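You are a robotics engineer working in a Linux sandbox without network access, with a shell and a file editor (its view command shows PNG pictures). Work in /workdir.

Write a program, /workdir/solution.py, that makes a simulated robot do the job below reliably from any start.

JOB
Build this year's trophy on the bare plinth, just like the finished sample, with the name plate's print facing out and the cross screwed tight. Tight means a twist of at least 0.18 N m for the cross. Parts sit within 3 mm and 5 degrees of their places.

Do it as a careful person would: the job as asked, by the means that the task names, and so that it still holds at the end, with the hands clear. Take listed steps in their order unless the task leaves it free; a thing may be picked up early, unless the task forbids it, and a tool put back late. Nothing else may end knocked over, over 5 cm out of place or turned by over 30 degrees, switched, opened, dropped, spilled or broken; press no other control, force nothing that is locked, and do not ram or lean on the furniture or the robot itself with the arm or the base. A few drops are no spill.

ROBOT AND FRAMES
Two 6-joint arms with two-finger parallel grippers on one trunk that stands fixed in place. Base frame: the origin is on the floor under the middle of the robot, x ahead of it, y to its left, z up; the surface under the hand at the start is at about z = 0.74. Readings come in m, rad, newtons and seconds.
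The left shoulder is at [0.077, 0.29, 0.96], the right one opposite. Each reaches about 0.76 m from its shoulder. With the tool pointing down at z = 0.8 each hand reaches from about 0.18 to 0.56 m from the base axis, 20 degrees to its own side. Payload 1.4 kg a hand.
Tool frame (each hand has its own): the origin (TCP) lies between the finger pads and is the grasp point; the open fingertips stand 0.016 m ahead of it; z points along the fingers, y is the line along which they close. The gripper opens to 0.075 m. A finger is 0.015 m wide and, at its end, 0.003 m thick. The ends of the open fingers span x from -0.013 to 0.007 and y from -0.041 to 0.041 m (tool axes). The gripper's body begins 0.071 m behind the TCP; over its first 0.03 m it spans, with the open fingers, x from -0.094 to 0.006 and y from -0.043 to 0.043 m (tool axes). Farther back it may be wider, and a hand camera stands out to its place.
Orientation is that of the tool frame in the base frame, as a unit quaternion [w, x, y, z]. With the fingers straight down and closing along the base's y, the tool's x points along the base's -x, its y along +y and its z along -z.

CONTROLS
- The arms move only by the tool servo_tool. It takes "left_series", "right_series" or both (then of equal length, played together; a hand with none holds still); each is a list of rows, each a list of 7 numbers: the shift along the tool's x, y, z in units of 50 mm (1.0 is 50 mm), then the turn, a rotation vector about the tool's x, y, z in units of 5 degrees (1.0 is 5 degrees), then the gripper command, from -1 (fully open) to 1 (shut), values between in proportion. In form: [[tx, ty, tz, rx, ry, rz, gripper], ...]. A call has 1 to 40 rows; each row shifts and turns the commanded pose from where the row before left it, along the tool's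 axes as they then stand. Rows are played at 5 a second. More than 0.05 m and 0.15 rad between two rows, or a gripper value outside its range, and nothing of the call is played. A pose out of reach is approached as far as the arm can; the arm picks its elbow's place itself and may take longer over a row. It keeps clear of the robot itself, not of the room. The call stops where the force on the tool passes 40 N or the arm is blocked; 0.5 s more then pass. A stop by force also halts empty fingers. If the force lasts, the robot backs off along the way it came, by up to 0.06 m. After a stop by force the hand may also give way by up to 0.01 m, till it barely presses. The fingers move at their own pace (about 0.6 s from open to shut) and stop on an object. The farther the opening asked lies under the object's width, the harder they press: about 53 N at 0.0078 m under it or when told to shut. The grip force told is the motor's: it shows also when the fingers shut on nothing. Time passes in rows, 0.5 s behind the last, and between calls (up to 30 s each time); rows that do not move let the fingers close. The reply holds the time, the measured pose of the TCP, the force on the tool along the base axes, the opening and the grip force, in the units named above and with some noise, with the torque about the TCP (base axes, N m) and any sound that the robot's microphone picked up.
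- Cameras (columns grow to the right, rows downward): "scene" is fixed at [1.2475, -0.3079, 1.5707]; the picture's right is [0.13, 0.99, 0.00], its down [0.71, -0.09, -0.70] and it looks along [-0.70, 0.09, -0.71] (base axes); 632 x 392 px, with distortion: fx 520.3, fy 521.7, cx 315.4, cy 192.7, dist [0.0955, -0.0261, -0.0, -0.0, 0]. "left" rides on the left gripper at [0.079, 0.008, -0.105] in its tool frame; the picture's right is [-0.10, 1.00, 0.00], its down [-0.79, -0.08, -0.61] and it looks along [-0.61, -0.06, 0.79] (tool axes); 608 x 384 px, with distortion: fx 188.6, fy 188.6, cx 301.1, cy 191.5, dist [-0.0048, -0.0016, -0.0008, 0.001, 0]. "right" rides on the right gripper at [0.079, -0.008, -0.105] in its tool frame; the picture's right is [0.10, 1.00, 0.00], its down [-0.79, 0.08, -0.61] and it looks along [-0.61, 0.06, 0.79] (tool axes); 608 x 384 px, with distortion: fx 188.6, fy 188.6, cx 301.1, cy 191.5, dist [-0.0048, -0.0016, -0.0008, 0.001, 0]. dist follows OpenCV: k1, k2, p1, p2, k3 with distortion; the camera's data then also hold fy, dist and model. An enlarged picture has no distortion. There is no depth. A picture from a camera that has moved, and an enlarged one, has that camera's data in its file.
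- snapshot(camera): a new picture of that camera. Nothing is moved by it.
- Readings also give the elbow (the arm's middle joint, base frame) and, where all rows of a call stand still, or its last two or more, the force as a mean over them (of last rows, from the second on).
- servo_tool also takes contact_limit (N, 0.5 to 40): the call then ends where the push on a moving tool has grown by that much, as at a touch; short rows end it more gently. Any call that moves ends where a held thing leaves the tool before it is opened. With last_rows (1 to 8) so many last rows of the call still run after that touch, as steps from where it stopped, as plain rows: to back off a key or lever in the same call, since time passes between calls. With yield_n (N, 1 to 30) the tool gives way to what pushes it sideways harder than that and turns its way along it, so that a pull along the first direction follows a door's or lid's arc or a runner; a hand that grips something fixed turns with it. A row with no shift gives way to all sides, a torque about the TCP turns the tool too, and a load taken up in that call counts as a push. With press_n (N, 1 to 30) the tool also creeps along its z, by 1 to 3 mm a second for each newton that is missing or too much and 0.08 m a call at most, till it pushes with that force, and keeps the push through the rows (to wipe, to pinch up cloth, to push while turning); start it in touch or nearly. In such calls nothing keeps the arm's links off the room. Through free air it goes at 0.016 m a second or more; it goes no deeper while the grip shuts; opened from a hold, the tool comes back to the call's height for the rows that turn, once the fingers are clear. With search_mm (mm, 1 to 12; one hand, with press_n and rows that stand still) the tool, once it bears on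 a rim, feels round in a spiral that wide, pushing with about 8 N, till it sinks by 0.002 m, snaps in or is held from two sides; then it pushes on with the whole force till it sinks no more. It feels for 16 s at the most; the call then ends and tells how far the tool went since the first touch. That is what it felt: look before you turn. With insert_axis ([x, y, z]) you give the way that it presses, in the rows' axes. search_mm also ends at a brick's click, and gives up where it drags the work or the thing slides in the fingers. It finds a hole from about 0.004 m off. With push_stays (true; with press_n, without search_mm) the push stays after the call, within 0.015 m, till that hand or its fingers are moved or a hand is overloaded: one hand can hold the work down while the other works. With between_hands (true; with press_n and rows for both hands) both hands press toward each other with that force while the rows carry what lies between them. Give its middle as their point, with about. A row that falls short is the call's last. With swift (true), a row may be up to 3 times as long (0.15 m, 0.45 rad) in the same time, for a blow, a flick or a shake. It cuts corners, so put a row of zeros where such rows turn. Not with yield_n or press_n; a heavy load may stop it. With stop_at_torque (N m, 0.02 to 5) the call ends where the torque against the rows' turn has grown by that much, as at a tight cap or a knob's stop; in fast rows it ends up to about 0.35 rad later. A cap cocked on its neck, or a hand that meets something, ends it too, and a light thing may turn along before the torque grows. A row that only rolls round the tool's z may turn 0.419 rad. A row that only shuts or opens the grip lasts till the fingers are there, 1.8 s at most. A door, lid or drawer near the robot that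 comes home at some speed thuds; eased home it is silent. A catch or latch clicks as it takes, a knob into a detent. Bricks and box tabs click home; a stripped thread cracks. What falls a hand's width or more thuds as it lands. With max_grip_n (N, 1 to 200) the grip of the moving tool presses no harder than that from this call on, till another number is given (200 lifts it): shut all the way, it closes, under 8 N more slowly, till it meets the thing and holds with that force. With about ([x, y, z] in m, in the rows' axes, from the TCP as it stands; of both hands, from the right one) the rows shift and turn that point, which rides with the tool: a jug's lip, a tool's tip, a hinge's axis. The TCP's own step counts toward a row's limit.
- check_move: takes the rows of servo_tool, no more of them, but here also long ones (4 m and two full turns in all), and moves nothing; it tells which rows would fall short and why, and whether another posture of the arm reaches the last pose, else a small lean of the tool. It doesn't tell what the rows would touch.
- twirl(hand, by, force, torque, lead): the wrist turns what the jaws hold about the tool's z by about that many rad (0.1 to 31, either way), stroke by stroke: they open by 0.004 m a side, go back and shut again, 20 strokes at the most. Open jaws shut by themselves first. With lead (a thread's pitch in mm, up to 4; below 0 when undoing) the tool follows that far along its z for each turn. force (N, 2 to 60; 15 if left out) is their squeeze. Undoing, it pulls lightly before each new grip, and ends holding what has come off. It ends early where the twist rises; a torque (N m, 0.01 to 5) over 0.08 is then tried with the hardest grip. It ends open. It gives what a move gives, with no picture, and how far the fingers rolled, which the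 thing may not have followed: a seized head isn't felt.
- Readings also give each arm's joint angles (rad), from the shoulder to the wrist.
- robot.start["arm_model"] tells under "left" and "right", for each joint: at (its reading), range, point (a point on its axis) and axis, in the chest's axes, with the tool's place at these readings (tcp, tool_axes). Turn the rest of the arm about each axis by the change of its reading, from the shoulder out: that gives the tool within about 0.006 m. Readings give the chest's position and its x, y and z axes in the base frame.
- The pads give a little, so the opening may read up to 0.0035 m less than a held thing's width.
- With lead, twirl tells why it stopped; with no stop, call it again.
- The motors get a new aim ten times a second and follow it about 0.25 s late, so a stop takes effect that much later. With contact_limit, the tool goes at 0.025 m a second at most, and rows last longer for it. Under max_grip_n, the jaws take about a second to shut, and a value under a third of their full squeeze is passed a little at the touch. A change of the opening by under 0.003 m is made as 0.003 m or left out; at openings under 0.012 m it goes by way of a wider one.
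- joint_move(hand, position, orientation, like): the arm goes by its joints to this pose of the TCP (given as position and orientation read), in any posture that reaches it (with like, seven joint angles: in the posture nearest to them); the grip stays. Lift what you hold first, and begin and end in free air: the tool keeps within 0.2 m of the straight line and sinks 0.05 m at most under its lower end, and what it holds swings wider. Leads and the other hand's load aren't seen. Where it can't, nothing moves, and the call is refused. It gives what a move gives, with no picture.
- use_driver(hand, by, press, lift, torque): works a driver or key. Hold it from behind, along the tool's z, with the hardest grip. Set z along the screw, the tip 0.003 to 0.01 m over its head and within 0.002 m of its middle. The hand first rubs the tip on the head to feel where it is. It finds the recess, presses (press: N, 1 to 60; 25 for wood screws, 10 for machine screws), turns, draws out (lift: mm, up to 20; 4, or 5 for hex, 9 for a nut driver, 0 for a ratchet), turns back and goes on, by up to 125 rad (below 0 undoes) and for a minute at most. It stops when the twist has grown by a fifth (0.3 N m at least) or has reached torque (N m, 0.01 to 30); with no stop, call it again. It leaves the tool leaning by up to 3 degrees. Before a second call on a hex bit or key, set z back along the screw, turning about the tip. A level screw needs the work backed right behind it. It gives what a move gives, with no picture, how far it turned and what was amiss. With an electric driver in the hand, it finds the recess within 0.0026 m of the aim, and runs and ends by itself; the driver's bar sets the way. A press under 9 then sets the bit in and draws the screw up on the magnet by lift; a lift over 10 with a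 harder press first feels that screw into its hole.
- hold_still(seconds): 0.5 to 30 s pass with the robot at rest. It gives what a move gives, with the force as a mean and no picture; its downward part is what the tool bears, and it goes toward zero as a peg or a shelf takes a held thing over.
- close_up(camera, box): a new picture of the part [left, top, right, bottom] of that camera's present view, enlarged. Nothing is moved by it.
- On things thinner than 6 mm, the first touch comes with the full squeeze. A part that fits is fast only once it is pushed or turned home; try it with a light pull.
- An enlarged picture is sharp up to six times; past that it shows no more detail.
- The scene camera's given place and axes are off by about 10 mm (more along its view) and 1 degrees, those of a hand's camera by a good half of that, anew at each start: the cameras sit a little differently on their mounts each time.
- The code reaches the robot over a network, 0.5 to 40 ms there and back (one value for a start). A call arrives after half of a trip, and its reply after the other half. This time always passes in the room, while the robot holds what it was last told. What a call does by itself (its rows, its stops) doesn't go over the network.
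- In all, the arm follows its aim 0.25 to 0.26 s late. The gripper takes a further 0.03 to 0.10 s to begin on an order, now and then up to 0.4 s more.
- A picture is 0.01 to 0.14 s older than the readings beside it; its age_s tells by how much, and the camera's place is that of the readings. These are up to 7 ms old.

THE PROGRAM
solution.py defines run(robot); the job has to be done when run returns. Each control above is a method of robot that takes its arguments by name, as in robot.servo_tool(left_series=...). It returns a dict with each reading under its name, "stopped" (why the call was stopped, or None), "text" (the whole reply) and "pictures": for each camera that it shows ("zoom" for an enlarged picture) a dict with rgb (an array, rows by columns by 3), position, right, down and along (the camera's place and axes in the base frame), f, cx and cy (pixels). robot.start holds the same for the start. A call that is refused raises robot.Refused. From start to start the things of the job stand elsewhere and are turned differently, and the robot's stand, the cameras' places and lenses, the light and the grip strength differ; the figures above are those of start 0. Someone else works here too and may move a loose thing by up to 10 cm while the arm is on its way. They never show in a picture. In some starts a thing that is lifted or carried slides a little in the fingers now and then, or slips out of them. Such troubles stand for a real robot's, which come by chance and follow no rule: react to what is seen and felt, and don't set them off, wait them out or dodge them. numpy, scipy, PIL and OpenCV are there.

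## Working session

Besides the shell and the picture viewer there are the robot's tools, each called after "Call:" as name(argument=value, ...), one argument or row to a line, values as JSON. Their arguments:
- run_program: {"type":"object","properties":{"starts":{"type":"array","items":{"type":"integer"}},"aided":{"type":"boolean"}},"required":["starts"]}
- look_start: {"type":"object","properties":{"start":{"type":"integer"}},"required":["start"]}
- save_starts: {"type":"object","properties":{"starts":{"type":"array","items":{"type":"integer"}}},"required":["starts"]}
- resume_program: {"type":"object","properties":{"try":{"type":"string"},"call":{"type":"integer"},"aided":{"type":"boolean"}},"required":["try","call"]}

Start 0 reads:
time: 0.0
left_position: [0.3016, 0.1385, 1.0097]
left_orientation: [-0.003, 0.006, 1.0, -0.004]
left_contact_force: [-0.8, -0.3, 0.2]
left_ft_torque: [0.0, 0.0, 0.02]
left_gripper_width: 0.0749
left_finger_force: 0.0
left_joint angles: [0.51, 0.225, 0.0, 1.457, 1.461, 1.56, 0.497]
left_elbow: [0.1291, 0.261, 1.2172]
right_position: [0.3711, -0.2003, 0.966]
right_orientation: [-0.001, -0.004, 1.0, 0.004]
right_contact_force: [-0.3, -0.6, -0.3]
right_ft_torque: [0.01, -0.01, 0.01]
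right_gripper_width: 0.0749
right_finger_force: 0.1
right_joint angles: [0.271, 0.375, 0.0, 1.433, 1.333, 1.562, 0.262]
right_elbow: [0.172, -0.269, 1.206]
chest position: [-0.0, -0.0001, 0.9599]
chest axes: [[1.0, -0.0002, 0.0], [0.0002, 1.0, 0.0], [0.0, 0.0, 1.0]]
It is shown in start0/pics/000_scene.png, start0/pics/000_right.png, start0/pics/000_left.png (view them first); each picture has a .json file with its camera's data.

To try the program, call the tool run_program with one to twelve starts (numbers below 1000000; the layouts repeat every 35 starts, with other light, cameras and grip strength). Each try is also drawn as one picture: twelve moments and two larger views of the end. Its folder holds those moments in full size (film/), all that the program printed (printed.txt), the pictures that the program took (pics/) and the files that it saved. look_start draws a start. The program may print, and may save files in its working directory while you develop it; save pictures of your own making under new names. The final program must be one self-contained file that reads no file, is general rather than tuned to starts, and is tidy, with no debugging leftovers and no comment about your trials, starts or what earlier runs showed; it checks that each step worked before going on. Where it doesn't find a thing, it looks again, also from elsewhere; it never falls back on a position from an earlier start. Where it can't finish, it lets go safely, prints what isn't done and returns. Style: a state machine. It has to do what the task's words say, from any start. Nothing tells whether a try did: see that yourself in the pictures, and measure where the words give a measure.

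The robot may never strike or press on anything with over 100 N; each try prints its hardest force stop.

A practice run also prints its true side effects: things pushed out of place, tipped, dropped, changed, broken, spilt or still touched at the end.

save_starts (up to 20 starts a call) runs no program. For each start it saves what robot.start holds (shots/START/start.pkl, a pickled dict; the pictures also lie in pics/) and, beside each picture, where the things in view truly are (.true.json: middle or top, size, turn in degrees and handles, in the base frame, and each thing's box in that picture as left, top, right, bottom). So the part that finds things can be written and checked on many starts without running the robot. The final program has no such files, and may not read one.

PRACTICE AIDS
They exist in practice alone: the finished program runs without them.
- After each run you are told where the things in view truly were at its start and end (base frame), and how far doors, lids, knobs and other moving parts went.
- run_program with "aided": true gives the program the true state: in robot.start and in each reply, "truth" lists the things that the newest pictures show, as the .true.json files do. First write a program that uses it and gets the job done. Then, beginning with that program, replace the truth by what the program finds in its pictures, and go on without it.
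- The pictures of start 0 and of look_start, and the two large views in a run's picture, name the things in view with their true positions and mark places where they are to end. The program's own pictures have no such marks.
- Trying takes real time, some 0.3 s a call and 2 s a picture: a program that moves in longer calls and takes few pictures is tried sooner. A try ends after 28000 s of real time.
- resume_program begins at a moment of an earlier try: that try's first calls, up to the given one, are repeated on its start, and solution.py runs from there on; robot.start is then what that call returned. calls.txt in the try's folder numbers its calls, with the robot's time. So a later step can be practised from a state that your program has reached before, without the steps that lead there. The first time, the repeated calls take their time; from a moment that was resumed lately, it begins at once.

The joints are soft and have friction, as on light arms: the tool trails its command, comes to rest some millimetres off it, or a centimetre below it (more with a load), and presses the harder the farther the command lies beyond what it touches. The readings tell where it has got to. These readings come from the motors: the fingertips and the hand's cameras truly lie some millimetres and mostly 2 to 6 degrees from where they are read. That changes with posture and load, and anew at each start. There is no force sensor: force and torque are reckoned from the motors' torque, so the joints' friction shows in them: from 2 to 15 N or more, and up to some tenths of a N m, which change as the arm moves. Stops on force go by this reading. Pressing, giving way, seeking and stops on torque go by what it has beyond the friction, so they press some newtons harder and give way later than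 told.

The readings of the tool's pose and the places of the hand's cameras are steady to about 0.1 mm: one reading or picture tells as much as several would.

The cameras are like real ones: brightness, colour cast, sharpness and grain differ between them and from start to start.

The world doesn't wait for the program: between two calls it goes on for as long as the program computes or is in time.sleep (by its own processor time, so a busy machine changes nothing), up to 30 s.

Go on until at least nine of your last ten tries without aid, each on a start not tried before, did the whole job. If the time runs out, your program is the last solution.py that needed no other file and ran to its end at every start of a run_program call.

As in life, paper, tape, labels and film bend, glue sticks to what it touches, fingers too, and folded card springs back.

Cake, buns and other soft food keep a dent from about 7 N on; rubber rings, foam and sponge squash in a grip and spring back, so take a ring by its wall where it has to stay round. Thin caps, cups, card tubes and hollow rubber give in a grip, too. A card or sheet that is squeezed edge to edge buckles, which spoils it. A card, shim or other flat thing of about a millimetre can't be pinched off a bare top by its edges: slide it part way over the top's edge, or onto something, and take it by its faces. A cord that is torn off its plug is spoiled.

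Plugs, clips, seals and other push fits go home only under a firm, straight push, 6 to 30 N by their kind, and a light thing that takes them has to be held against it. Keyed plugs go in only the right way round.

```bash
cd /workdir; ls -laR . | head -60; cat start0/pics/*.json; nproc; python3 -c "import cv2, scipy, numpy; print(cv2.__version__, scipy.__version__, numpy.__version__)"; free -g
```

```text
.:
total 16
drwxr-xr-x  4 agent agent 4096 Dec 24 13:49 .
drwxr-xr-x 22 root  root  4096 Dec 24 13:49 ..
drwxr-xr-x  2 agent agent 4096 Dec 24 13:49 pics
drwxr-xr-x  3 agent agent 4096 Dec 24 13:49 start0

./pics:
total 8
drwxr-xr-x 2 agent agent 4096 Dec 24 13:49 .
drwxr-xr-x 4 agent agent 4096 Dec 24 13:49 ..

./start0:
total 12
drwxr-xr-x 3 agent agent 4096 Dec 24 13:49 .
drwxr-xr-x 4 agent agent 4096 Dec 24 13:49 ..
drwxr-xr-x 2 agent agent 4096 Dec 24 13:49 pics

./start0/pics:
total 880
drwxr-xr-x 2 agent agent   4096 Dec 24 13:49 .
drwxr-xr-x 3 agent agent   4096 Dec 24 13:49 ..
-rw-r--r-- 1 agent agent    277 Jan  1  1970 000_left.json
-rw-r--r-- 1 agent agent 318620 Jan  1  1970 000_left.png
-rw-r--r-- 1 agent agent    276 Jan  1  1970 000_right.json
-rw-r--r-- 1 agent agent 274955 Jan  1  1970 000_right.png
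-rw-r--r-- 1 agent agent    271 Jan  1  1970 000_scene.json
-rw-r--r-- 1 agent agent 279712 Jan  1  1970 000_scene.png
{"position": [0.223, 0.148, 1.1153], "right": [0.1083, 0.9941, -0.0099], "down": [0.7905, -0.0801, 0.6071], "along": [0.6027, -0.0736, -0.7945], "f": 188.6, "cx": 301.1, "cy": 191.5, "fy": 188.6, "dist": [-0.0048, -0.0016, -0.0008, 0.001, 0], "model": "radial", "age_s": 0.048}{"position": [0.2916, -0.2089, 1.0709], "right": [-0.1073, 0.9942, 0.0081], "down": [0.7877, 0.08, 0.6109], "along": [0.6066, 0.0719, -0.7918], "f": 188.6, "cx": 301.1, "cy": 191.5, "fy": 188.6, "dist": [-0.0048, -0.0016, -0.0008, 0.001, 0], "model": "radial", "age_s": 0.022}{"position": [1.2475, -0.3079, 1.5707], "right": [0.1262, 0.992, 0.0], "down": [0.7073, -0.0899, -0.7012], "along": [-0.6956, 0.0885, -0.7129], "f": 520.3, "cx": 315.4, "cy": 192.7, "fy": 521.7, "dist": [0.0955, -0.0261, -0.0, -0.0, 0], "model": "radial", "age_s": 0.032}2
4.12.0 1.16.1 2.3.5
               total        used        free      shared  buff/cache   available
Mem:               3           0           3           0           0           3
Swap:              0           0           0
```

View /workdir/start0/pics/000_scene.png

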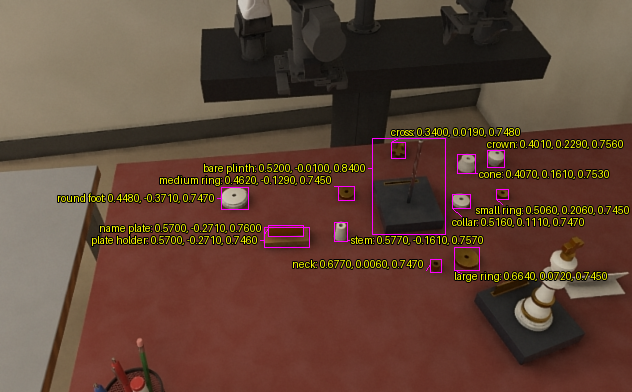

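View /workdir/start0/pics/000_right.png

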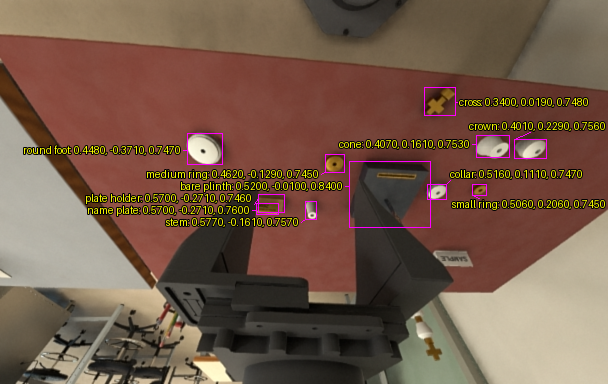

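View /workdir/start0/pics/000_left.png

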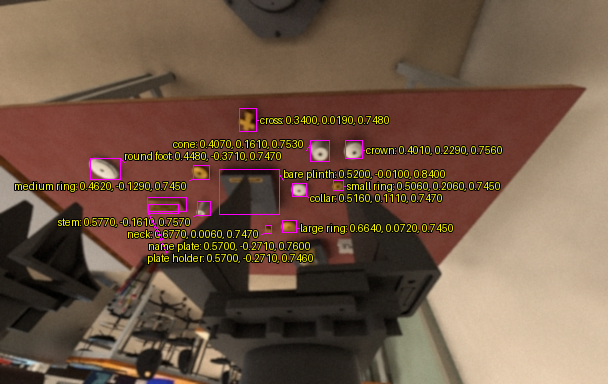

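Call:
save_starts(
  starts=[0,1,2,3,4,5,6,7,8,9,10,11,12,13,14,15,16,17,18,19],
)

```text
shots/0: start.pkl, pics/000_scene.true.json, pics/000_right.true.json, pics/000_left.true.json
shots/1: start.pkl, pics/000_scene.true.json, pics/000_right.true.json, pics/000_left.true.json
shots/2: start.pkl, pics/000_scene.true.json, pics/000_right.true.json, pics/000_left.true.json
shots/3: start.pkl, pics/000_scene.true.json, pics/000_right.true.json, pics/000_left.true.json
shots/4: start.pkl, pics/000_scene.true.json, pics/000_right.true.json, pics/000_left.true.json
shots/5: start.pkl, pics/000_scene.true.json, pics/000_right.true.json, pics/000_left.true.json
shots/6: start.pkl, pics/000_scene.true.json, pics/000_right.true.json, pics/000_left.true.json
shots/7: start.pkl, pics/000_scene.true.json, pics/000_right.true.json, pics/000_left.true.json
shots/8: start.pkl, pics/000_scene.true.json, pics/000_right.true.json, pics/000_left.true.json
shots/9: start.pkl, pics/000_scene.true.json, pics/000_right.true.json, pics/000_left.true.json
shots/10: start.pkl, pics/000_scene.true.json, pics/000_right.true.json, pics/000_left.true.json
shots/11: start.pkl, pics/000_scene.true.json, pics/000_right.true.json, pics/000_left.true.json
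shots/12: start.pkl, pics/000_scene.true.json, pics/000_right.true.json, pics/000_left.true.json
shots/13: start.pkl, pics/000_scene.true.json, pics/000_right.true.json, pics/000_left.true.json
shots/14: start.pkl, pics/000_scene.true.json, pics/000_right.true.json, pics/000_left.true.json
shots/15: start.pkl, pics/000_scene.true.json, pics/000_right.true.json, pics/000_left.true.json
shots/16: start.pkl, pics/000_scene.true.json, pics/000_right.true.json, pics/000_left.true.json
shots/17: start.pkl, pics/000_scene.true.json, pics/000_right.true.json, pics/000_left.true.json
shots/18: start.pkl, pics/000_scene.true.json, pics/000_right.true.json, pics/000_left.true.json
shots/19: start.pkl, pics/000_scene.true.json, pics/000_right.true.json, pics/000_left.true.json
```

Call:
look_start(
  start=1,
)

```text
time: 0.0
left_position: [0.2898, 0.1669, 1.0114]
left_orientation: [0.002, 0.006, 1.0, 0.003]
left_contact_force: [0.1, -0.2, -0.4]
left_ft_torque: [-0.04, -0.03, 0.02]
left_gripper_width: 0.075
left_finger_force: 0.1
left_joint angles: [0.459, 0.131, 0.0, 1.56, 1.45, 1.58, 0.447]
left_elbow: [0.1088, 0.276, 1.2221]
right_position: [0.3207, -0.0852, 0.9661]
right_orientation: [0.0, -0.009, 1.0, 0.0]
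right_contact_force: [-0.5, -0.8, -0.6]
right_ft_torque: [0.01, -0.01, 0.03]
right_gripper_width: 0.075
right_finger_force: 0.1
right_joint angles: [0.616, 0.393, 0.0, 1.408, 1.34, 1.571, 0.599]
right_elbow: [0.159, -0.23, 1.2041]
chest position: [0.0001, 0.0, 0.9601]
chest axes: [[1.0, -0.0002, 0.0], [0.0002, 1.0, 0.0], [0.0, 0.0, 1.0]]
pictures: runs/002_start1/pics/000_scene.png, runs/002_start1/pics/000_right.png, runs/002_start1/pics/000_left.png
```

```bash
cd /workdir; ls -R shots/0; cat shots/0/pics/000_scene.true.json; echo; python3 -c "
import pickle
d=pickle.load(open('shots/0/start.pkl','rb'))
for k,v in d.items():
    if k=='pictures':
        for c,p in v.items(): print(c,{a:(b if a!='rgb' else b.shape) for a,b in p.items()})
    else: print(k,repr(v))
"
```

```text
shots/0:
pics
start.pkl

shots/0/pics:
000_left.json
000_left.png
000_left.true.json
000_right.json
000_right.png
000_right.true.json
000_scene.json
000_scene.png
000_scene.true.json
{"time_s": 0.0, "things": [{"name": "round foot", "centre": [0.448, -0.371, 0.747], "size": [0.058, 0.055, 0.014], "yaw": 161.0, "tilt": 0, "foot_top_z": [0.74, 0.754], "box": [221, 187, 248, 209]}, {"name": "large ring", "centre": [0.664, 0.072, 0.745], "size": [0.046, 0.044, 0.01], "yaw": 93.0, "tilt": 0, "foot_top_z": [0.74, 0.75], "box": [454, 247, 479, 270]}, {"name": "cone", "centre": [0.407, 0.161, 0.753], "size": [0.04, 0.038, 0.026], "yaw": 31.0, "tilt": 0, "foot_top_z": [0.74, 0.766], "box": [457, 154, 475, 173]}, {"name": "medium ring", "centre": [0.462, -0.129, 0.745], "size": [0.034, 0.032, 0.01], "yaw": 49.0, "tilt": 0, "foot_top_z": [0.74, 0.75], "box": [338, 186, 354, 200]}, {"name": "stem", "centre": [0.577, -0.161, 0.757], "size": [0.026, 0.025, 0.034], "yaw": 103.0, "tilt": 0, "foot_top_z": [0.74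, 0.774], "box": [334, 222, 347, 241]}, {"name": "small ring", "centre": [0.506, 0.206, 0.745], "size": [0.024, 0.023, 0.01], "yaw": 122.0, "tilt": 0, "foot_top_z": [0.74, 0.75], "box": [496, 189, 508, 199]}, {"name": "collar", "centre": [0.516, 0.111, 0.747], "size": [0.036, 0.034, 0.013], "yaw": -33.0, "tilt": 0, "foot_top_z": [0.74, 0.753], "box": [452, 194, 470, 208]}, {"name": "neck", "centre": [0.677, 0.006, 0.747], "size": [0.017, 0.016, 0.015], "yaw": 152.0, "tilt": 0, "foot_top_z": [0.74, 0.755], "box": [430, 259, 441, 272]}, {"name": "crown", "centre": [0.401, 0.229, 0.756], "size": [0.035, 0.033, 0.031], "yaw": -101.0, "tilt": 0, "foot_top_z": [0.74, 0.771], "box": [487, 150, 504, 167]}, {"name": "name plate", "centre": [0.57, -0.271, 0.76], "size": [0.07, 0.003, 0.034], "yaw": -93.0, "tilt": 0, "foot_top_z": [0.743, 0.777], "box": [268, 225, 303, 236]}, {"name": "cross", "centre": [0.34, 0.019, 0.748], "size": [0.03, 0.018, 0.04], "yaw": 64.0, "tilt": 98, "foot_top_z": [0.736, 0.759], "box": [391, 142, 405, 158]}, {"name": "plate holder", "centre": [0.57, -0.271, 0.746], "size": [0.09, 0.036, 0.012], "yaw": -93.0, "tilt": 0, "foot_top_z": [0.74, 0.752], "box": [264, 227, 309, 247]}, {"name": "bare plinth", "centre": [0.52, -0.01, 0.84], "size": [0.12, 0.13, 0.2], "yaw": -90.0, "tilt": 0, "foot_top_z": [0.74, 0.939], "box": [372, 138, 445, 234]}]}
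stopped None
text 'time: 0.0\nleft_position: [0.3016, 0.1385, 1.0097]\nleft_orientation: [-0.003, 0.006, 1.0, -0.004]\nleft_contact_force: [-0.8, -0.3, 0.2]\nleft_ft_torque: [0.0, 0.0, 0.02]\nleft_gripper_width: 0.0749\nleft_finger_force: 0.0\nleft_joint angles: [0.51, 0.225, 0.0, 1.457, 1.461, 1.56, 0.497]\nleft_elbow: [0.1291, 0.261, 1.2172]\nright_position: [0.3711, -0.2003, 0.966]\nright_orientation: [-0.001, -0.004, 1.0, 0.004]\nright_contact_force: [-0.3, -0.6, -0.3]\nright_ft_torque: [0.01, -0.01, 0.01]\nright_gripper_width: 0.0749\nright_finger_force: 0.1\nright_joint angles: [0.271, 0.375, 0.0, 1.433, 1.333, 1.562, 0.262]\nright_elbow: [0.172, -0.269, 1.206]\nchest position: [-0.0, -0.0001, 0.9599]\nchest axes: [[1.0, -0.0002, 0.0], [0.0002, 1.0, 0.0], [0.0, 0.0, 1.0]]'
time 0.0
left_position [0.3016, 0.1385, 1.0097]
left_orientation [-0.003, 0.006, 1.0, -0.004]
left_contact_force [-0.8, -0.3, 0.2]
left_ft_torque [0.0, 0.0, 0.02]
left_gripper_width 0.0749
left_finger_force 0.0
left_joint angles [0.51, 0.225, 0.0, 1.457, 1.461, 1.56, 0.497]
left_elbow [0.1291, 0.261, 1.2172]
right_position [0.3711, -0.2003, 0.966]
right_orientation [-0.001, -0.004, 1.0, 0.004]
right_contact_force [-0.3, -0.6, -0.3]
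right_ft_torque [0.01, -0.01, 0.01]
right_gripper_width 0.0749
right_finger_force 0.1
right_joint angles [0.271, 0.375, 0.0, 1.433, 1.333, 1.562, 0.262]
right_elbow [0.172, -0.269, 1.206]
chest position [-0.0, -0.0001, 0.9599]
chest axes [[1.0, -0.0002, 0.0], [0.0002, 1.0, 0.0], [0.0, 0.0, 1.0]]
scene {'position': array([ 1.2475, -0.3079,  1.5707]), 'right': array([0.1262, 0.992 , 0.    ]), 'down': array([ 0.7073, -0.0899, -0.7012]), 'along': array([-0.6956,  0.0885, -0.7129]), 'f': 520.3, 'cx': 315.4, 'cy': 192.7, 'fy': 521.7, 'dist': array([ 0.0955, -0.0261, -0.    , -0.    ,  0.    ]), 'model': 'radial', 'age_s': 0.032, 'rgb': (392, 632, 3)}
right {'position': array([ 0.2916, -0.2089,  1.0709]), 'right': array([-0.1073,  0.9942,  0.0081]), 'down': array([0.7877, 0.08  , 0.6109]), 'along': array([ 0.6066,  0.0719, -0.7918]), 'f': 188.6, 'cx': 301.1, 'cy': 191.5, 'fy': 188.6, 'dist': array([-0.0048, -0.0016, -0.0008,  0.001 ,  0.    ]), 'model': 'radial', 'age_s': 0.022, 'rgb': (384, 608, 3)}
left {'position': array([0.223 , 0.148 , 1.1153]), 'right': array([ 0.1083,  0.9941, -0.0099]), 'down': array([ 0.7905, -0.0801,  0.6071]), 'along': array([ 0.6027, -0.0736, -0.7945]), 'f': 188.6, 'cx': 301.1, 'cy': 191.5, 'fy': 188.6, 'dist': array([-0.0048, -0.0016, -0.0008,  0.001 ,  0.    ]), 'model': 'radial', 'age_s': 0.048, 'rgb': (384, 608, 3)}
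arm_model {'left': {'at': [0.51051, 0.2248, 0.0, 1.4577, 1.46171, 1.56032, 0.49812], 'range': [[-2.58309, 3.01942], [-1.53589, 2.05949], [0.0, 0.0], [0.03491, 3.05433], [-1.53589, 1.53589], [0.03491, 3.10669], [-2.05949, 2.05949]], 'point': [[0.06, 0.3, -0.0409], [0.0774, 0.2902, 0.0], [0.0774, 0.2902, 0.0], [0.1288, 0.2614, 0.2574], [0.3471, 0.1392, 0.2896], [0.3814, 0.12, 0.2155], [0.3467, 0.1391, 0.1803]], 'axis': [[0.0, 0.0, -1.0], [0.4886, 0.8725, 0.0], [0.0, 0.0, 0.0], [0.4886, 0.8725, 0.0], [0.4886, 0.8725, 0.0], [0.8725, -0.4886, -0.0027], [0.0074, 0.0078, 0.9999]], 'slides': [False, False, False, False, False, False, False], 'tcp': [0.3017, 0.1386, 0.0497], 'tool_axes': [[-0.9999, 0.0124, 0.0073], [0.0123, 0.9999, -0.0079], [-0.0074, -0.0078, -0.9999]]}, 'right': {'at': [0.27035, 0.37472, 0.0, 1.43361, 1.33326, 1.56137, 0.26215], 'range': [[-2.58309, 3.01942], [-1.53589, 2.05949], [0.0, 0.0], [0.03491, 3.05433], [-1.53589, 1.53589], [0.03491, 3.10669], [-2.05949, 2.05949]], 'point': [[0.06, -0.3, -0.0409], [0.0793, -0.2946, 0.0], [0.0793, -0.2946, 0.0], [0.1724, -0.2688, 0.2457], [0.4154, -0.2014, 0.2464], [0.4535, -0.1909, 0.1724], [0.4154, -0.2011, 0.1371]], 'axis': [[0.0, 0.0, 1.0], [-0.2671, 0.9637, 0.0], [0.0, 0.0, 0.0], [-0.2671, 0.9637, 0.0], [-0.2671, 0.9637, 0.0], [-0.9637, -0.2671, 0.0], [-0.0025, 0.0091, -1.0]], 'slides': [False, False, False, False, False, False, False], 'tcp': [0.371, -0.2003, 0.0062], 'tool_axes': [[-1.0, -0.0083, 0.0024], [-0.0083, 0.9999, 0.0091], [-0.0025, 0.0091, -1.0]]}}
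```

View /workdir/runs/002_start1/pics/000_scene.png

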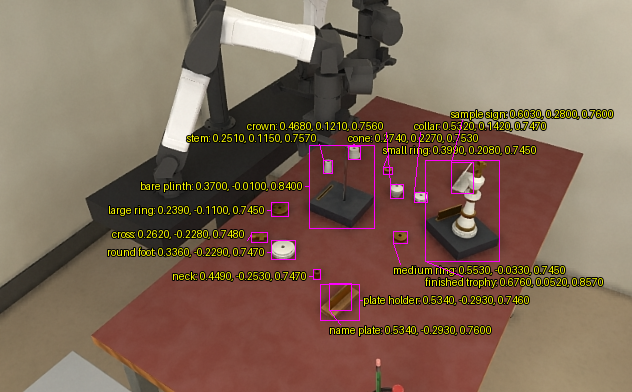

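```bash
cd /workdir; cat > tab.py <<'E'
import json,pickle,sys,numpy as np
for s in range(int(sys.argv[1]),int(sys.argv[2])):
    th={}
    for c in ['scene','left','right']:
        for t in json.load(open(f'shots/{s}/pics/000_{c}.true.json'))['things']: th[t['name']]=t
    d=pickle.load(open(f'shots/{s}/start.pkl','rb'))
    p=d['pictures']['scene']
    print('==',s,p['position'],p['along'],p['f'],p['rgb'].shape,d['pictures']['left']['f'],d['pictures']['left']['rgb'].shape,d['left_position'],d['right_position'],d['chest position'])
    for n,t in th.items(): print('   ',n,t['centre'],t['size'],t['yaw'],t['tilt'],t['foot_top_z'],{k:v for k,v in t.items() if k not in('name','centre','size','yaw','tilt','foot_top_z','box')} or '')
E
python3 tab.py 0 12
```

```text
== 0 [ 1.2475 -0.3079  1.5707] [-0.6956  0.0885 -0.7129] 520.3 (392, 632, 3) 188.6 (384, 608, 3) [0.3016, 0.1385, 1.0097] [0.3711, -0.2003, 0.966] [-0.0, -0.0001, 0.9599]
    round foot [0.448, -0.371, 0.747] [0.058, 0.055, 0.014] 161.0 0 [0.74, 0.754] 
    large ring [0.664, 0.072, 0.745] [0.046, 0.044, 0.01] 93.0 0 [0.74, 0.75] 
    cone [0.407, 0.161, 0.753] [0.04, 0.038, 0.026] 31.0 0 [0.74, 0.766] 
    medium ring [0.462, -0.129, 0.745] [0.034, 0.032, 0.01] 49.0 0 [0.74, 0.75] 
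    stem [0.577, -0.161, 0.757] [0.026, 0.025, 0.034] 103.0 0 [0.74, 0.774] 
    small ring [0.506, 0.206, 0.745] [0.024, 0.023, 0.01] 122.0 0 [0.74, 0.75] 
    collar [0.516, 0.111, 0.747] [0.036, 0.034, 0.013] -33.0 0 [0.74, 0.753] 
    neck [0.677, 0.006, 0.747] [0.017, 0.016, 0.015] 152.0 0 [0.74, 0.755] 
    crown [0.401, 0.229, 0.756] [0.035, 0.033, 0.031] -101.0 0 [0.74, 0.771] 
    name plate [0.57, -0.271, 0.76] [0.07, 0.003, 0.034] -93.0 0 [0.743, 0.777] 
    cross [0.34, 0.019, 0.748] [0.03, 0.018, 0.04] 64.0 98 [0.736, 0.759] 
    plate holder [0.57, -0.271, 0.746] [0.09, 0.036, 0.012] -93.0 0 [0.74, 0.752] 
    bare plinth [0.52, -0.01, 0.84] [0.12, 0.13, 0.2] -90.0 0 [0.74, 0.939] 
== 1 [ 0.8926 -0.9514  1.6199] [-0.4282  0.6561 -0.6214] 520.3 (392, 632, 3) 188.6 (384, 608, 3) [0.2898, 0.1669, 1.0114] [0.3207, -0.0852, 0.9661] [0.0001, 0.0, 0.9601]
    round foot [0.336, -0.229, 0.747] [0.058, 0.055, 0.014] 10.0 0 [0.74, 0.754] 
    large ring [0.239, -0.11, 0.745] [0.046, 0.044, 0.01] -56.0 0 [0.74, 0.75] 
    cone [0.274, 0.227, 0.753] [0.04, 0.038, 0.026] 137.0 0 [0.74, 0.766] 
    medium ring [0.553, -0.033, 0.745] [0.034, 0.032, 0.01] 83.0 0 [0.74, 0.75] 
    stem [0.251, 0.115, 0.757] [0.026, 0.025, 0.034] 72.0 0 [0.74, 0.774] 
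    small ring [0.399, 0.208, 0.745] [0.024, 0.023, 0.01] -176.0 0 [0.74, 0.75] 
    collar [0.532, 0.142, 0.747] [0.036, 0.034, 0.013] 3.0 0 [0.74, 0.753] 
    neck [0.449, -0.253, 0.747] [0.017, 0.016, 0.015] -14.0 0 [0.74, 0.755] 
    crown [0.468, 0.121, 0.756] [0.035, 0.033, 0.031] 98.0 0 [0.74, 0.771] 
    name plate [0.534, -0.293, 0.76] [0.07, 0.003, 0.034] -98.0 0 [0.743, 0.777] 
    cross [0.262, -0.228, 0.748] [0.03, 0.018, 0.04] 128.0 98 [0.736, 0.759] 
    bare plinth [0.37, -0.01, 0.84] [0.12, 0.13, 0.2] -90.0 0 [0.74, 0.939] 
    plate holder [0.534, -0.293, 0.746] [0.09, 0.036, 0.012] -98.0 0 [0.74, 0.752] 
    sample sign [0.603, 0.28, 0.76] [0.1, 0.035, 0.04] -90.0 0 [0.74, 0.78] 
    finished trophy [0.676, 0.052, 0.857] [0.12, 0.13, 0.234] -122.0 0 [0.74, 0.974] 
== 2 [ 1.0692 -0.5361  1.5033] [-0.6158  0.3731 -0.694 ] 488.4 (392, 632, 3) 188.6 (384, 608, 3) [0.2617, 0.0773, 0.9891] [0.3317, -0.2127, 0.9656] [-0.0, -0.0, 0.9601]
    round foot [0.671, -0.304, 0.747] [0.058, 0.055, 0.014] 148.0 0 [0.74, 0.754] 
    large ring [0.478, 0.058, 0.745] [0.046, 0.044, 0.01] -112.0 0 [0.74, 0.75] 
    cone [0.307, 0.002, 0.753] [0.04, 0.038, 0.026] 90.0 0 [0.74, 0.766] 
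    medium ring [0.306, -0.3, 0.745] [0.034, 0.032, 0.01] 102.0 0 [0.74, 0.75] 
    stem [0.68, -0.097, 0.757] [0.026, 0.025, 0.034] -68.0 0 [0.74, 0.774] 
    small ring [0.419, 0.245, 0.745] [0.024, 0.023, 0.01] 46.0 0 [0.74, 0.75] 
    collar [0.59, 0.001, 0.747] [0.036, 0.034, 0.013] -140.0 0 [0.74, 0.753] 
    neck [0.492, -0.23, 0.747] [0.017, 0.016, 0.015] -172.0 0 [0.74, 0.755] 
    crown [0.395, 0.009, 0.756] [0.035, 0.033, 0.031] -68.0 0 [0.74, 0.771] 
    name plate [0.512, -0.309, 0.76] [0.07, 0.003, 0.034] -107.0 0 [0.743, 0.777] 
    cross [0.385, -0.275, 0.748] [0.03, 0.018, 0.04] 33.0 98 [0.736, 0.759] 
    bare plinth [0.47, -0.11, 0.84] [0.12, 0.13, 0.2] -90.0 0 [0.74, 0.939] 
    plate holder [0.512, -0.309, 0.746] [0.09, 0.036, 0.012] -107.0 0 [0.74, 0.752] 
== 3 [ 0.9497 -0.5497  1.5983] [-0.4729  0.3495 -0.8088] 462.8 (392, 632, 3) 188.6 (384, 608, 3) [0.2706, 0.0335, 0.9673] [0.3637, -0.2723, 0.9657] [-0.0001, 0.0001, 0.9602]
    round foot [0.679, -0.369, 0.747] [0.058, 0.055, 0.014] -142.0 0 [0.74, 0.754] 
    large ring [0.3, -0.337, 0.745] [0.046, 0.044, 0.01] 138.0 0 [0.74, 0.75] 
    cone [0.543, 0.169, 0.753] [0.04, 0.038, 0.026] 39.0 0 [0.74, 0.766] 
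    medium ring [0.305, -0.269, 0.745] [0.034, 0.032, 0.01] -83.0 0 [0.74, 0.75] 
    stem [0.429, -0.418, 0.757] [0.026, 0.025, 0.034] -99.0 0 [0.74, 0.774] 
    small ring [0.248, -0.052, 0.745] [0.024, 0.023, 0.01] -149.0 0 [0.74, 0.75] 
    collar [0.546, -0.146, 0.747] [0.036, 0.034, 0.013] -91.0 0 [0.74, 0.753] 
    neck [0.506, -0.304, 0.747] [0.017, 0.016, 0.015] 35.0 0 [0.74, 0.755] 
    crown [0.332, 0.046, 0.756] [0.035, 0.033, 0.031] -146.0 0 [0.74, 0.771] 
    name plate [0.486, -0.44, 0.76] [0.07, 0.003, 0.034] -93.0 0 [0.743, 0.777] 
    cross [0.433, -0.246, 0.748] [0.03, 0.018, 0.04] -143.0 98 [0.736, 0.759] 
    bare plinth [0.42, -0.11, 0.84] [0.12, 0.13, 0.2] -90.0 0 [0.74, 0.939] 
    plate holder [0.486, -0.44, 0.746] [0.09, 0.036, 0.012] -93.0 0 [0.74, 0.752] 
    finished trophy [0.668, -0.036, 0.857] [0.12, 0.13, 0.234] -93.0 0 [0.74, 0.974] 
== 4 [ 0.2534 -0.2525  1.7795] [ 0.1972  0.3511 -0.9154] 443.2 (392, 632, 3) 188.6 (384, 608, 3) [0.3211, 0.2286, 0.9873] [0.3016, -0.3923, 0.9876] [-0.0001, 0.0001, 0.96]
    round foot [0.396, -0.16, 0.747] [0.058, 0.055, 0.014] -97.0 0 [0.74, 0.754] 
    large ring [0.274, 0.271, 0.745] [0.046, 0.044, 0.01] 164.0 0 [0.74, 0.75] 
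    cone [0.3, 0.424, 0.753] [0.04, 0.038, 0.026] 37.0 0 [0.74, 0.766] 
    medium ring [0.301, -0.154, 0.745] [0.034, 0.032, 0.01] 4.0 0 [0.74, 0.75] 
    stem [0.526, 0.097, 0.757] [0.026, 0.025, 0.034] -148.0 0 [0.74, 0.774] 
    small ring [0.397, 0.203, 0.745] [0.024, 0.023, 0.01] 39.0 0 [0.74, 0.75] 
    collar [0.541, 0.364, 0.747] [0.036, 0.034, 0.013] -100.0 0 [0.74, 0.753] 
    neck [0.52, -0.005, 0.747] [0.017, 0.016, 0.015] 110.0 0 [0.74, 0.755] 
    crown [0.242, 0.127, 0.756] [0.035, 0.033, 0.031] -50.0 0 [0.74, 0.771] 
    name plate [0.536, -0.242, 0.76] [0.07, 0.003, 0.034] -68.0 0 [0.743, 0.777] 
    cross [0.609, 0.044, 0.748] [0.03, 0.018, 0.04] 62.0 98 [0.736, 0.759] 
    bare plinth [0.42, 0.09, 0.84] [0.12, 0.13, 0.2] -90.0 0 [0.74, 0.939] 
    finished trophy [0.581, 0.211, 0.857] [0.12, 0.13, 0.234] -105.0 0 [0.74, 0.974] 
    plate holder [0.536, -0.242, 0.746] [0.09, 0.036, 0.012] -68.0 0 [0.74, 0.752] 
    sample sign [0.653, 0.38, 0.76] [0.1, 0.035, 0.04] -90.0 0 [0.74, 0.78] 
== 5 [ 0.6714 -0.5153  2.0782] [-0.094   0.3729 -0.9231] 520.3 (392, 632, 3) 188.6 (384, 608, 3) [0.3025, 0.1372, 1.0083] [0.2666, -0.4617, 0.963] [-0.0001, 0.0001, 0.9601]
    round foot [0.35, 0.109, 0.747] [0.058, 0.055, 0.014] -147.0 0 [0.74, 0.754] 
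    large ring [0.368, -0.129, 0.745] [0.046, 0.044, 0.01] -47.0 0 [0.74, 0.75] 
    cone [0.442, 0.235, 0.753] [0.04, 0.038, 0.026] -132.0 0 [0.74, 0.766] 
    medium ring [0.506, 0.128, 0.745] [0.034, 0.032, 0.01] -101.0 0 [0.74, 0.75] 
    stem [0.468, -0.22, 0.757] [0.026, 0.025, 0.034] 68.0 0 [0.74, 0.774] 
    small ring [0.575, 0.062, 0.745] [0.024, 0.023, 0.01] -11.0 0 [0.74, 0.75] 
    collar [0.344, 0.199, 0.747] [0.036, 0.034, 0.013] -23.0 0 [0.74, 0.753] 
    neck [0.291, -0.164, 0.747] [0.017, 0.016, 0.015] 66.0 0 [0.74, 0.755] 
    crown [0.517, -0.136, 0.756] [0.035, 0.033, 0.031] 73.0 0 [0.74, 0.771] 
    name plate [0.665, -0.217, 0.76] [0.07, 0.003, 0.034] -115.0 0 [0.743, 0.777] 
    cross [0.45, -0.132, 0.748] [0.03, 0.018, 0.04] 101.0 98 [0.736, 0.759] 
    bare plinth [0.47, -0.01, 0.84] [0.12, 0.13, 0.2] -90.0 0 [0.74, 0.939] 
== 6 [0.7519 0.5881 1.606 ] [-0.403  -0.5136 -0.7575] 520.3 (392, 632, 3) 188.6 (384, 608, 3) [0.2675, 0.0485, 0.9678] [0.3401, -0.1969, 0.966] [0.0, -0.0, 0.96]
    round foot [0.598, -0.325, 0.747] [0.058, 0.055, 0.014] 161.0 0 [0.74, 0.754] 
    large ring [0.353, -0.191, 0.745] [0.046, 0.044, 0.01] 164.0 0 [0.74, 0.75] 
    cone [0.351, 0.044, 0.753] [0.04, 0.038, 0.026] -79.0 0 [0.74, 0.766] 
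    medium ring [0.444, -0.193, 0.745] [0.034, 0.032, 0.01] 180.0 0 [0.74, 0.75] 
    stem [0.288, -0.205, 0.757] [0.026, 0.025, 0.034] -34.0 0 [0.74, 0.774] 
    small ring [0.498, 0.102, 0.745] [0.024, 0.023, 0.01] -65.0 0 [0.74, 0.75] 
    collar [0.574, 0.094, 0.747] [0.036, 0.034, 0.013] 122.0 0 [0.74, 0.753] 
    neck [0.255, -0.094, 0.747] [0.017, 0.016, 0.015] 90.0 0 [0.74, 0.755] 
    crown [0.269, 0.2, 0.756] [0.035, 0.033, 0.031] -123.0 0 [0.74, 0.771] 
    name plate [0.459, -0.367, 0.76] [0.07, 0.003, 0.034] -66.0 0 [0.743, 0.777] 
    cross [0.575, -0.18, 0.748] [0.03, 0.018, 0.04] 162.0 98 [0.736, 0.759] 
    bare plinth [0.42, -0.06, 0.84] [0.12, 0.13, 0.2] -90.0 0 [0.74, 0.939] 
    plate holder [0.459, -0.367, 0.746] [0.09, 0.036, 0.012] -66.0 0 [0.74, 0.752] 
== 7 [ 1.349  -0.1771  1.4279] [-0.8055  0.1439 -0.5748] 520.3 (392, 632, 3) 188.6 (384, 608, 3) [0.3352, 0.2061, 0.9659] [0.2756, -0.4491, 0.9627] [0.0, -0.0002, 0.96]
    round foot [0.372, -0.013, 0.747] [0.058, 0.055, 0.014] 57.0 0 [0.74, 0.754] 
    large ring [0.588, 0.21, 0.745] [0.046, 0.044, 0.01] -71.0 0 [0.74, 0.75] 
    cone [0.522, 0.312, 0.753] [0.04, 0.038, 0.026] 82.0 0 [0.74, 0.766] 
    medium ring [0.498, 0.179, 0.745] [0.034, 0.032, 0.01] 100.0 0 [0.74, 0.75] 
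    stem [0.738, -0.108, 0.757] [0.026, 0.025, 0.034] 58.0 0 [0.74, 0.774] 
    small ring [0.426, 0.059, 0.745] [0.024, 0.023, 0.01] -8.0 0 [0.74, 0.75] 
    collar [0.511, -0.164, 0.747] [0.036, 0.034, 0.013] -132.0 0 [0.74, 0.753] 
    neck [0.633, -0.169, 0.747] [0.017, 0.016, 0.015] -3.0 0 [0.74, 0.755] 
    crown [0.508, 0.4, 0.756] [0.035, 0.033, 0.031] -27.0 0 [0.74, 0.771] 
    name plate [0.703, -0.273, 0.76] [0.07, 0.003, 0.034] -74.0 0 [0.743, 0.777] 
    cross [0.408, -0.139, 0.748] [0.03, 0.018, 0.04] -12.0 98 [0.736, 0.759] 
    bare plinth [0.52, -0.01, 0.84] [0.12, 0.13, 0.2] -90.0 0 [0.74, 0.939] 
== 8 [ 0.8448 -0.3337  1.6093] [-0.4634  0.3236 -0.8249] 440.5 (392, 632, 3) 188.6 (384, 608, 3) [0.2856, 0.1721, 1.0192] [0.2613, -0.0693, 1.0082] [-0.0002, 0.0002, 0.9602]
    round foot [0.277, 0.048, 0.747] [0.058, 0.055, 0.014] -111.0 0 [0.74, 0.754] 
    large ring [0.559, 0.088, 0.745] [0.046, 0.044, 0.01] 10.0 0 [0.74, 0.75] 
    cone [0.365, 0.2, 0.753] [0.04, 0.038, 0.026] -3.0 0 [0.74, 0.766] 
    medium ring [0.338, -0.258, 0.745] [0.034, 0.032, 0.01] -6.0 0 [0.74, 0.75] 
    stem [0.4, -0.208, 0.757] [0.026, 0.025, 0.034] 57.0 0 [0.74, 0.774] 
    small ring [0.353, 0.314, 0.745] [0.024, 0.023, 0.01] -58.0 0 [0.74, 0.75] 
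    collar [0.358, -0.078, 0.747] [0.036, 0.034, 0.013] 101.0 0 [0.74, 0.753] 
    neck [0.353, 0.146, 0.747] [0.017, 0.016, 0.015] -50.0 0 [0.74, 0.755] 
    crown [0.405, 0.388, 0.756] [0.035, 0.033, 0.031] 153.0 0 [0.74, 0.771] 
    name plate [0.615, -0.217, 0.76] [0.07, 0.003, 0.034] -69.0 0 [0.743, 0.777] 
    cross [0.423, 0.177, 0.748] [0.03, 0.018, 0.04] 3.0 98 [0.736, 0.759] 
    bare plinth [0.42, 0.04, 0.84] [0.12, 0.13, 0.2] -90.0 0 [0.74, 0.939] 
== 9 [ 0.9368 -0.9535  1.8939] [-0.3484  0.5763 -0.7392] 520.3 (392, 632, 3) 188.6 (384, 608, 3) [0.2844, 0.4318, 0.9627] [0.2365, -0.492, 1.0264] [0.0, 0.0001, 0.96]
    round foot [0.42, -0.374, 0.747] [0.058, 0.055, 0.014] 60.0 0 [0.74, 0.754] 
    large ring [0.394, 0.187, 0.745] [0.046, 0.044, 0.01] 98.0 0 [0.74, 0.75] 
    cone [0.635, 0.214, 0.753] [0.04, 0.038, 0.026] -137.0 0 [0.74, 0.766] 
    medium ring [0.452, -0.216, 0.745] [0.034, 0.032, 0.01] 100.0 0 [0.74, 0.75] 
    stem [0.565, -0.32, 0.757] [0.026, 0.025, 0.034] -58.0 0 [0.74, 0.774] 
    small ring [0.497, 0.18, 0.745] [0.024, 0.023, 0.01] 136.0 0 [0.74, 0.75] 
    collar [0.419, 0.028, 0.747] [0.036, 0.034, 0.013] -165.0 0 [0.74, 0.753] 
    neck [0.718, -0.257, 0.747] [0.017, 0.016, 0.015] -28.0 0 [0.74, 0.755] 
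    crown [0.608, 0.284, 0.756] [0.035, 0.033, 0.031] 14.0 0 [0.74, 0.771] 
    name plate [0.551, -0.194, 0.76] [0.07, 0.003, 0.034] -99.0 0 [0.743, 0.777] 
    cross [0.554, -0.401, 0.748] [0.03, 0.018, 0.04] 165.0 98 [0.736, 0.759] 
== 10 [0.8849 0.6763 1.516 ] [-0.4646 -0.5334 -0.7068] 512.2 (392, 632, 3) 188.6 (384, 608, 3) [0.2844, 0.1777, 1.0177] [0.2803, -0.4337, 0.961] [-0.0, -0.0, 0.9601]
    round foot [0.487, -0.119, 0.747] [0.058, 0.055, 0.014] 8.0 0 [0.74, 0.754] 
    large ring [0.585, -0.019, 0.745] [0.046, 0.044, 0.01] 72.0 0 [0.74, 0.75] 
    cone [0.357, 0.175, 0.753] [0.04, 0.038, 0.026] 94.0 0 [0.74, 0.766] 
    medium ring [0.563, -0.335, 0.745] [0.034, 0.032, 0.01] 57.0 0 [0.74, 0.75] 
    stem [0.593, -0.113, 0.757] [0.026, 0.025, 0.034] -168.0 0 [0.74, 0.774] 
    small ring [0.416, 0.328, 0.745] [0.024, 0.023, 0.01] -59.0 0 [0.74, 0.75] 
    collar [0.638, 0.271, 0.747] [0.036, 0.034, 0.013] 93.0 0 [0.74, 0.753] 
    neck [0.323, -0.089, 0.747] [0.017, 0.016, 0.015] 36.0 0 [0.74, 0.755] 
    crown [0.335, -0.011, 0.756] [0.035, 0.033, 0.031] 158.0 0 [0.74, 0.771] 
    name plate [0.462, -0.271, 0.76] [0.07, 0.003, 0.034] -81.0 0 [0.743, 0.777] 
    cross [0.61, 0.177, 0.748] [0.03, 0.018, 0.04] -150.0 98 [0.736, 0.759] 
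    plate holder [0.462, -0.271, 0.746] [0.09, 0.036, 0.012] -81.0 0 [0.74, 0.752] 
    bare plinth [0.47, 0.09, 0.84] [0.12, 0.13, 0.2] -90.0 0 [0.74, 0.939] 
== 11 [ 0.4439 -0.4079  1.8422] [ 0.0016  0.2442 -0.9697] 286.8 (392, 632, 3) 188.6 (384, 608, 3) [0.2703, 0.0428, 0.9666] [0.3144, -0.2375, 0.9656] [-0.0002, 0.0, 0.96]
    round foot [0.327, -0.362, 0.747] [0.058, 0.055, 0.014] -27.0 0 [0.74, 0.754] 
    large ring [0.269, -0.05, 0.745] [0.046, 0.044, 0.01] -39.0 0 [0.74, 0.75] 
    cone [0.32, 0.311, 0.753] [0.04, 0.038, 0.026] 82.0 0 [0.74, 0.766] 
    medium ring [0.39, -0.219, 0.745] [0.034, 0.032, 0.01] -175.0 0 [0.74, 0.75] 
    stem [0.43, -0.268, 0.757] [0.026, 0.025, 0.034] -101.0 0 [0.74, 0.774] 
    small ring [0.478, 0.237, 0.745] [0.024, 0.023, 0.01] 58.0 0 [0.74, 0.75] 
    collar [0.493, -0.126, 0.747] [0.036, 0.034, 0.013] -8.0 0 [0.74, 0.753] 
    neck [0.361, -0.147, 0.747] [0.017, 0.016, 0.015] -91.0 0 [0.74, 0.755] 
    crown [0.341, 0.119, 0.756] [0.035, 0.033, 0.031] -96.0 0 [0.74, 0.771] 
    name plate [0.625, -0.181, 0.76] [0.07, 0.003, 0.034] -125.0 0 [0.743, 0.777] 
    cross [0.313, -0.267, 0.748] [0.03, 0.018, 0.04] -160.0 98 [0.736, 0.759] 
    bare plinth [0.42, -0.01, 0.84] [0.12, 0.13, 0.2] -90.0 0 [0.74, 0.939] 
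    finished trophy [0.576, 0.102, 0.857] [0.12, 0.13, 0.234] -89.0 0 [0.74, 0.974] 
    plate holder [0.625, -0.181, 0.746] [0.09, 0.036, 0.012] -125.0 0 [0.74, 0.752] 
```

```bash
cd /workdir; mkdir -p v; cat > mont.py <<'E'
import pickle,sys,numpy as np,cv2
cam=sys.argv[1]; ss=[int(a) for a in sys.argv[3:]]
ims=[]
for s in ss:
    im=pickle.load(open(f'shots/{s}/start.pkl','rb'))['pictures'][cam]['rgb'][:,:,::-1].copy()
    cv2.putText(im,str(s),(5,20),0,0.7,(0,255,255),2); ims.append(im)
H=max(i.shape[0] for i in ims);W=max(i.shape[1] for i in ims)
ims=[cv2.copyMakeBorder(i,0,H-i.shape[0],0,W-i.shape[1],0) for i in ims]
while len(ims)%3: ims.append(ims[0]*0)
cv2.imwrite(sys.argv[2],np.vstack([np.hstack(ims[i:i+3]) for i in range(0,len(ims),3)]))
E
python3 mont.py scene v/m1.png 0 1 2 3 4 5 6 7 8; python3 mont.py scene v/m2.png 9 10 11 12 13 14 15 16 17
```

```text
(no output)
```

View /workdir/v/m1.png

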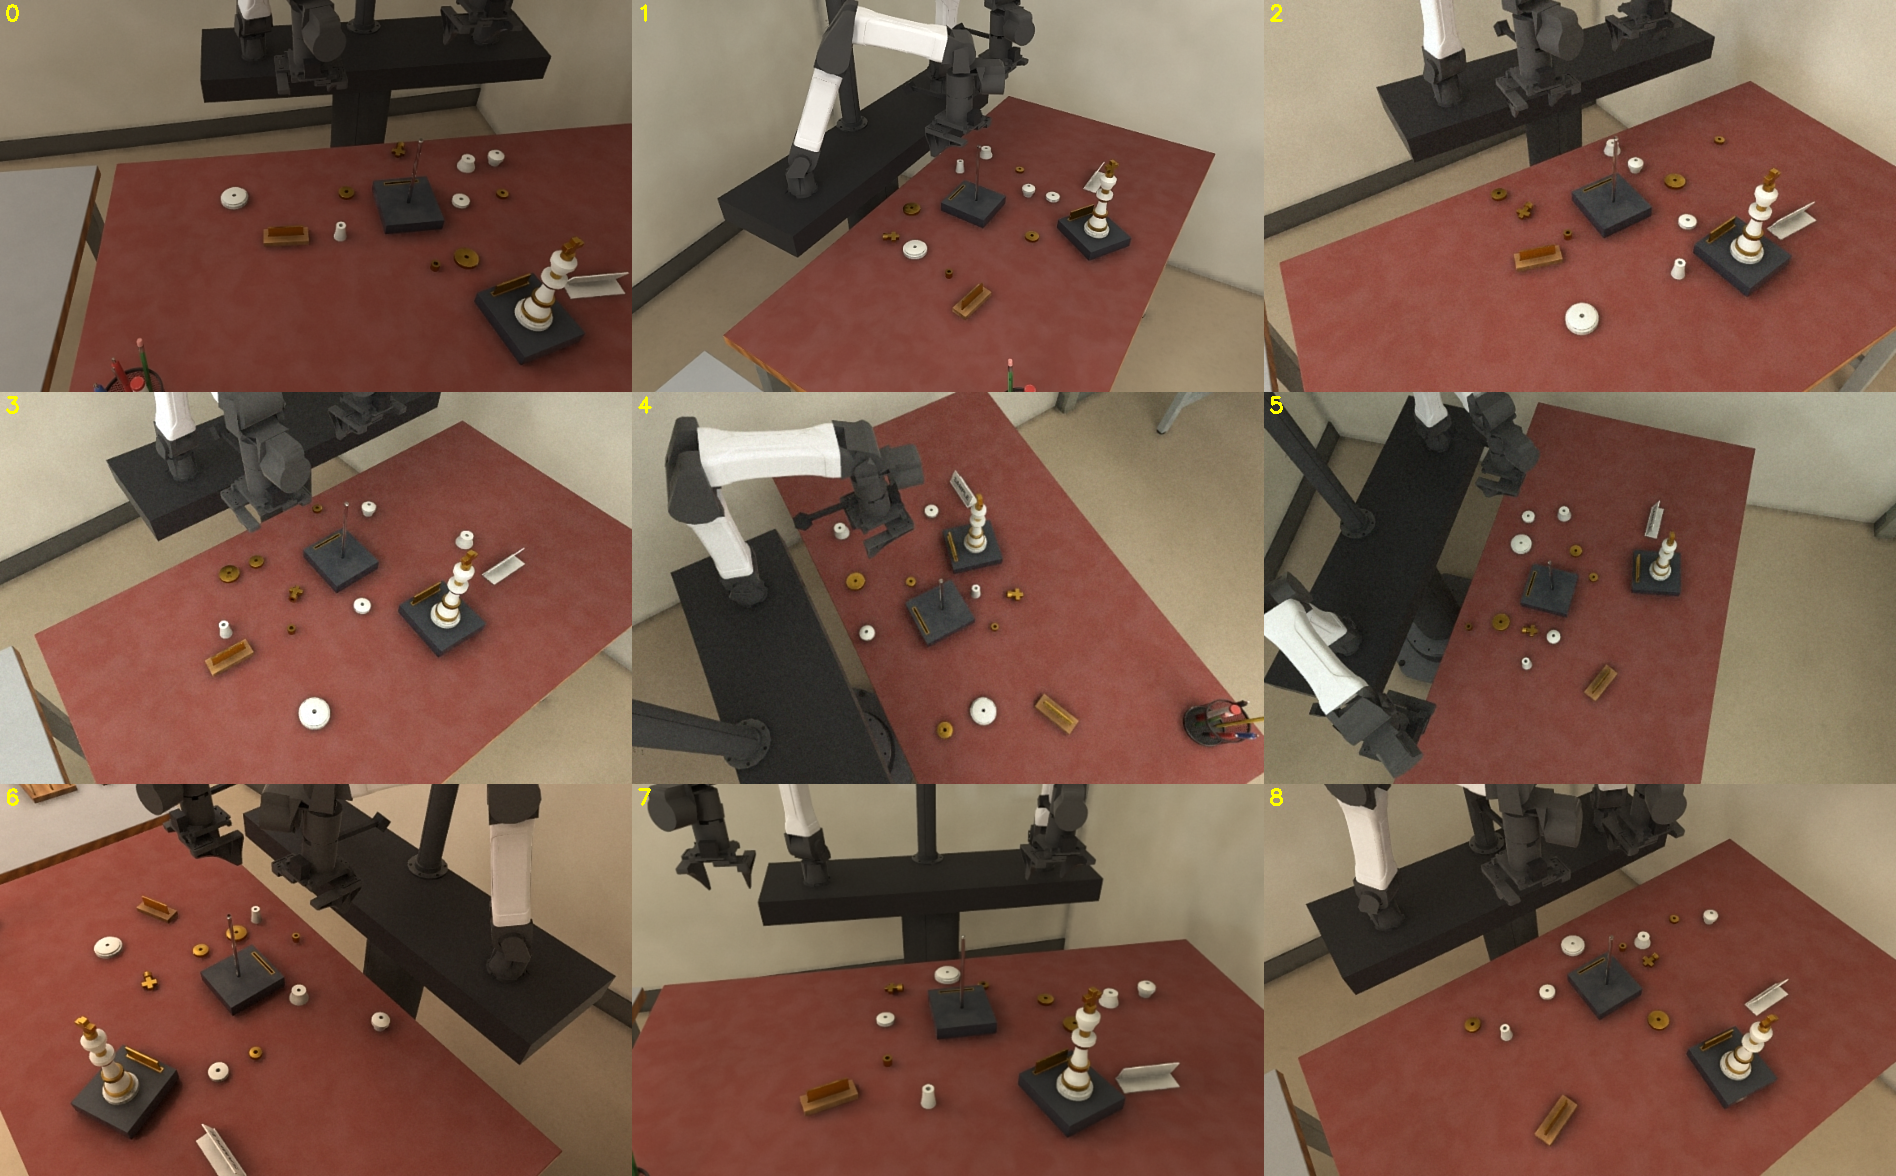

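Call:
save_starts(
  starts=[20,21,22,23,24,25,26,27,28,29,30,31,32,33,34],
)

```text
shots/20: start.pkl, pics/000_scene.true.json, pics/000_right.true.json, pics/000_left.true.json
shots/21: start.pkl, pics/000_scene.true.json, pics/000_right.true.json, pics/000_left.true.json
shots/22: start.pkl, pics/000_scene.true.json, pics/000_right.true.json, pics/000_left.true.json
shots/23: start.pkl, pics/000_scene.true.json, pics/000_right.true.json, pics/000_left.true.json
shots/24: start.pkl, pics/000_scene.true.json, pics/000_right.true.json, pics/000_left.true.json
shots/25: start.pkl, pics/000_scene.true.json, pics/000_right.true.json, pics/000_left.true.json
shots/26: start.pkl, pics/000_scene.true.json, pics/000_right.true.json, pics/000_left.true.json
shots/27: start.pkl, pics/000_scene.true.json, pics/000_right.true.json, pics/000_left.true.json
shots/28: start.pkl, pics/000_scene.true.json, pics/000_right.true.json, pics/000_left.true.json
shots/29: start.pkl, pics/000_scene.true.json, pics/000_right.true.json, pics/000_left.true.json
shots/30: start.pkl, pics/000_scene.true.json, pics/000_right.true.json, pics/000_left.true.json
shots/31: start.pkl, pics/000_scene.true.json, pics/000_right.true.json, pics/000_left.true.json
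shots/32: start.pkl, pics/000_scene.true.json, pics/000_right.true.json, pics/000_left.true.json
shots/33: start.pkl, pics/000_scene.true.json, pics/000_right.true.json, pics/000_left.true.json
shots/34: start.pkl, pics/000_scene.true.json, pics/000_right.true.json, pics/000_left.true.json
```

```bash
cd /workdir; cat > solution.py <<'E'
import numpy as np, pickle, cv2
def run(robot):
    s=robot.start
    print(s.keys())
    print(s.get('truth'))
    for box in ([470,225,632,375],[360,130,460,240],[255,215,320,255],[445,140,520,215],[380,135,420,165],[215,180,260,215],[420,240,490,280]):
        r=robot.close_up(camera='scene',box=box)
        print({k:v for k,v in r.items() if k not in('pictures','truth')})
        print({c:{a:(b if a!='rgb' else b.shape) for a,b in p.items()} for c,p in r['pictures'].items()})
    r=robot.servo_tool(right_series=[[0,0,0.2,0,0,0,-1]]*3)
    print({k:v for k,v in r.items() if k not in('pictures',)})
    print({c:{a:(b if a!='rgb' else b.shape) for a,b in p.items()} for c,p in r['pictures'].items()})
    r=robot.check_move(right_series=[[0,0,2,0,0,0,-1],[-10,0,0,0,0,0,-1]])
    print({k:v for k,v in r.items() if k not in('pictures','truth')})
    r=robot.snapshot(camera='right')
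    print({k:v for k,v in r.items() if k not in('pictures','truth')})
    print([m for m in dir(robot) if not m.startswith('_')])
E
```

```text
(no output)
```

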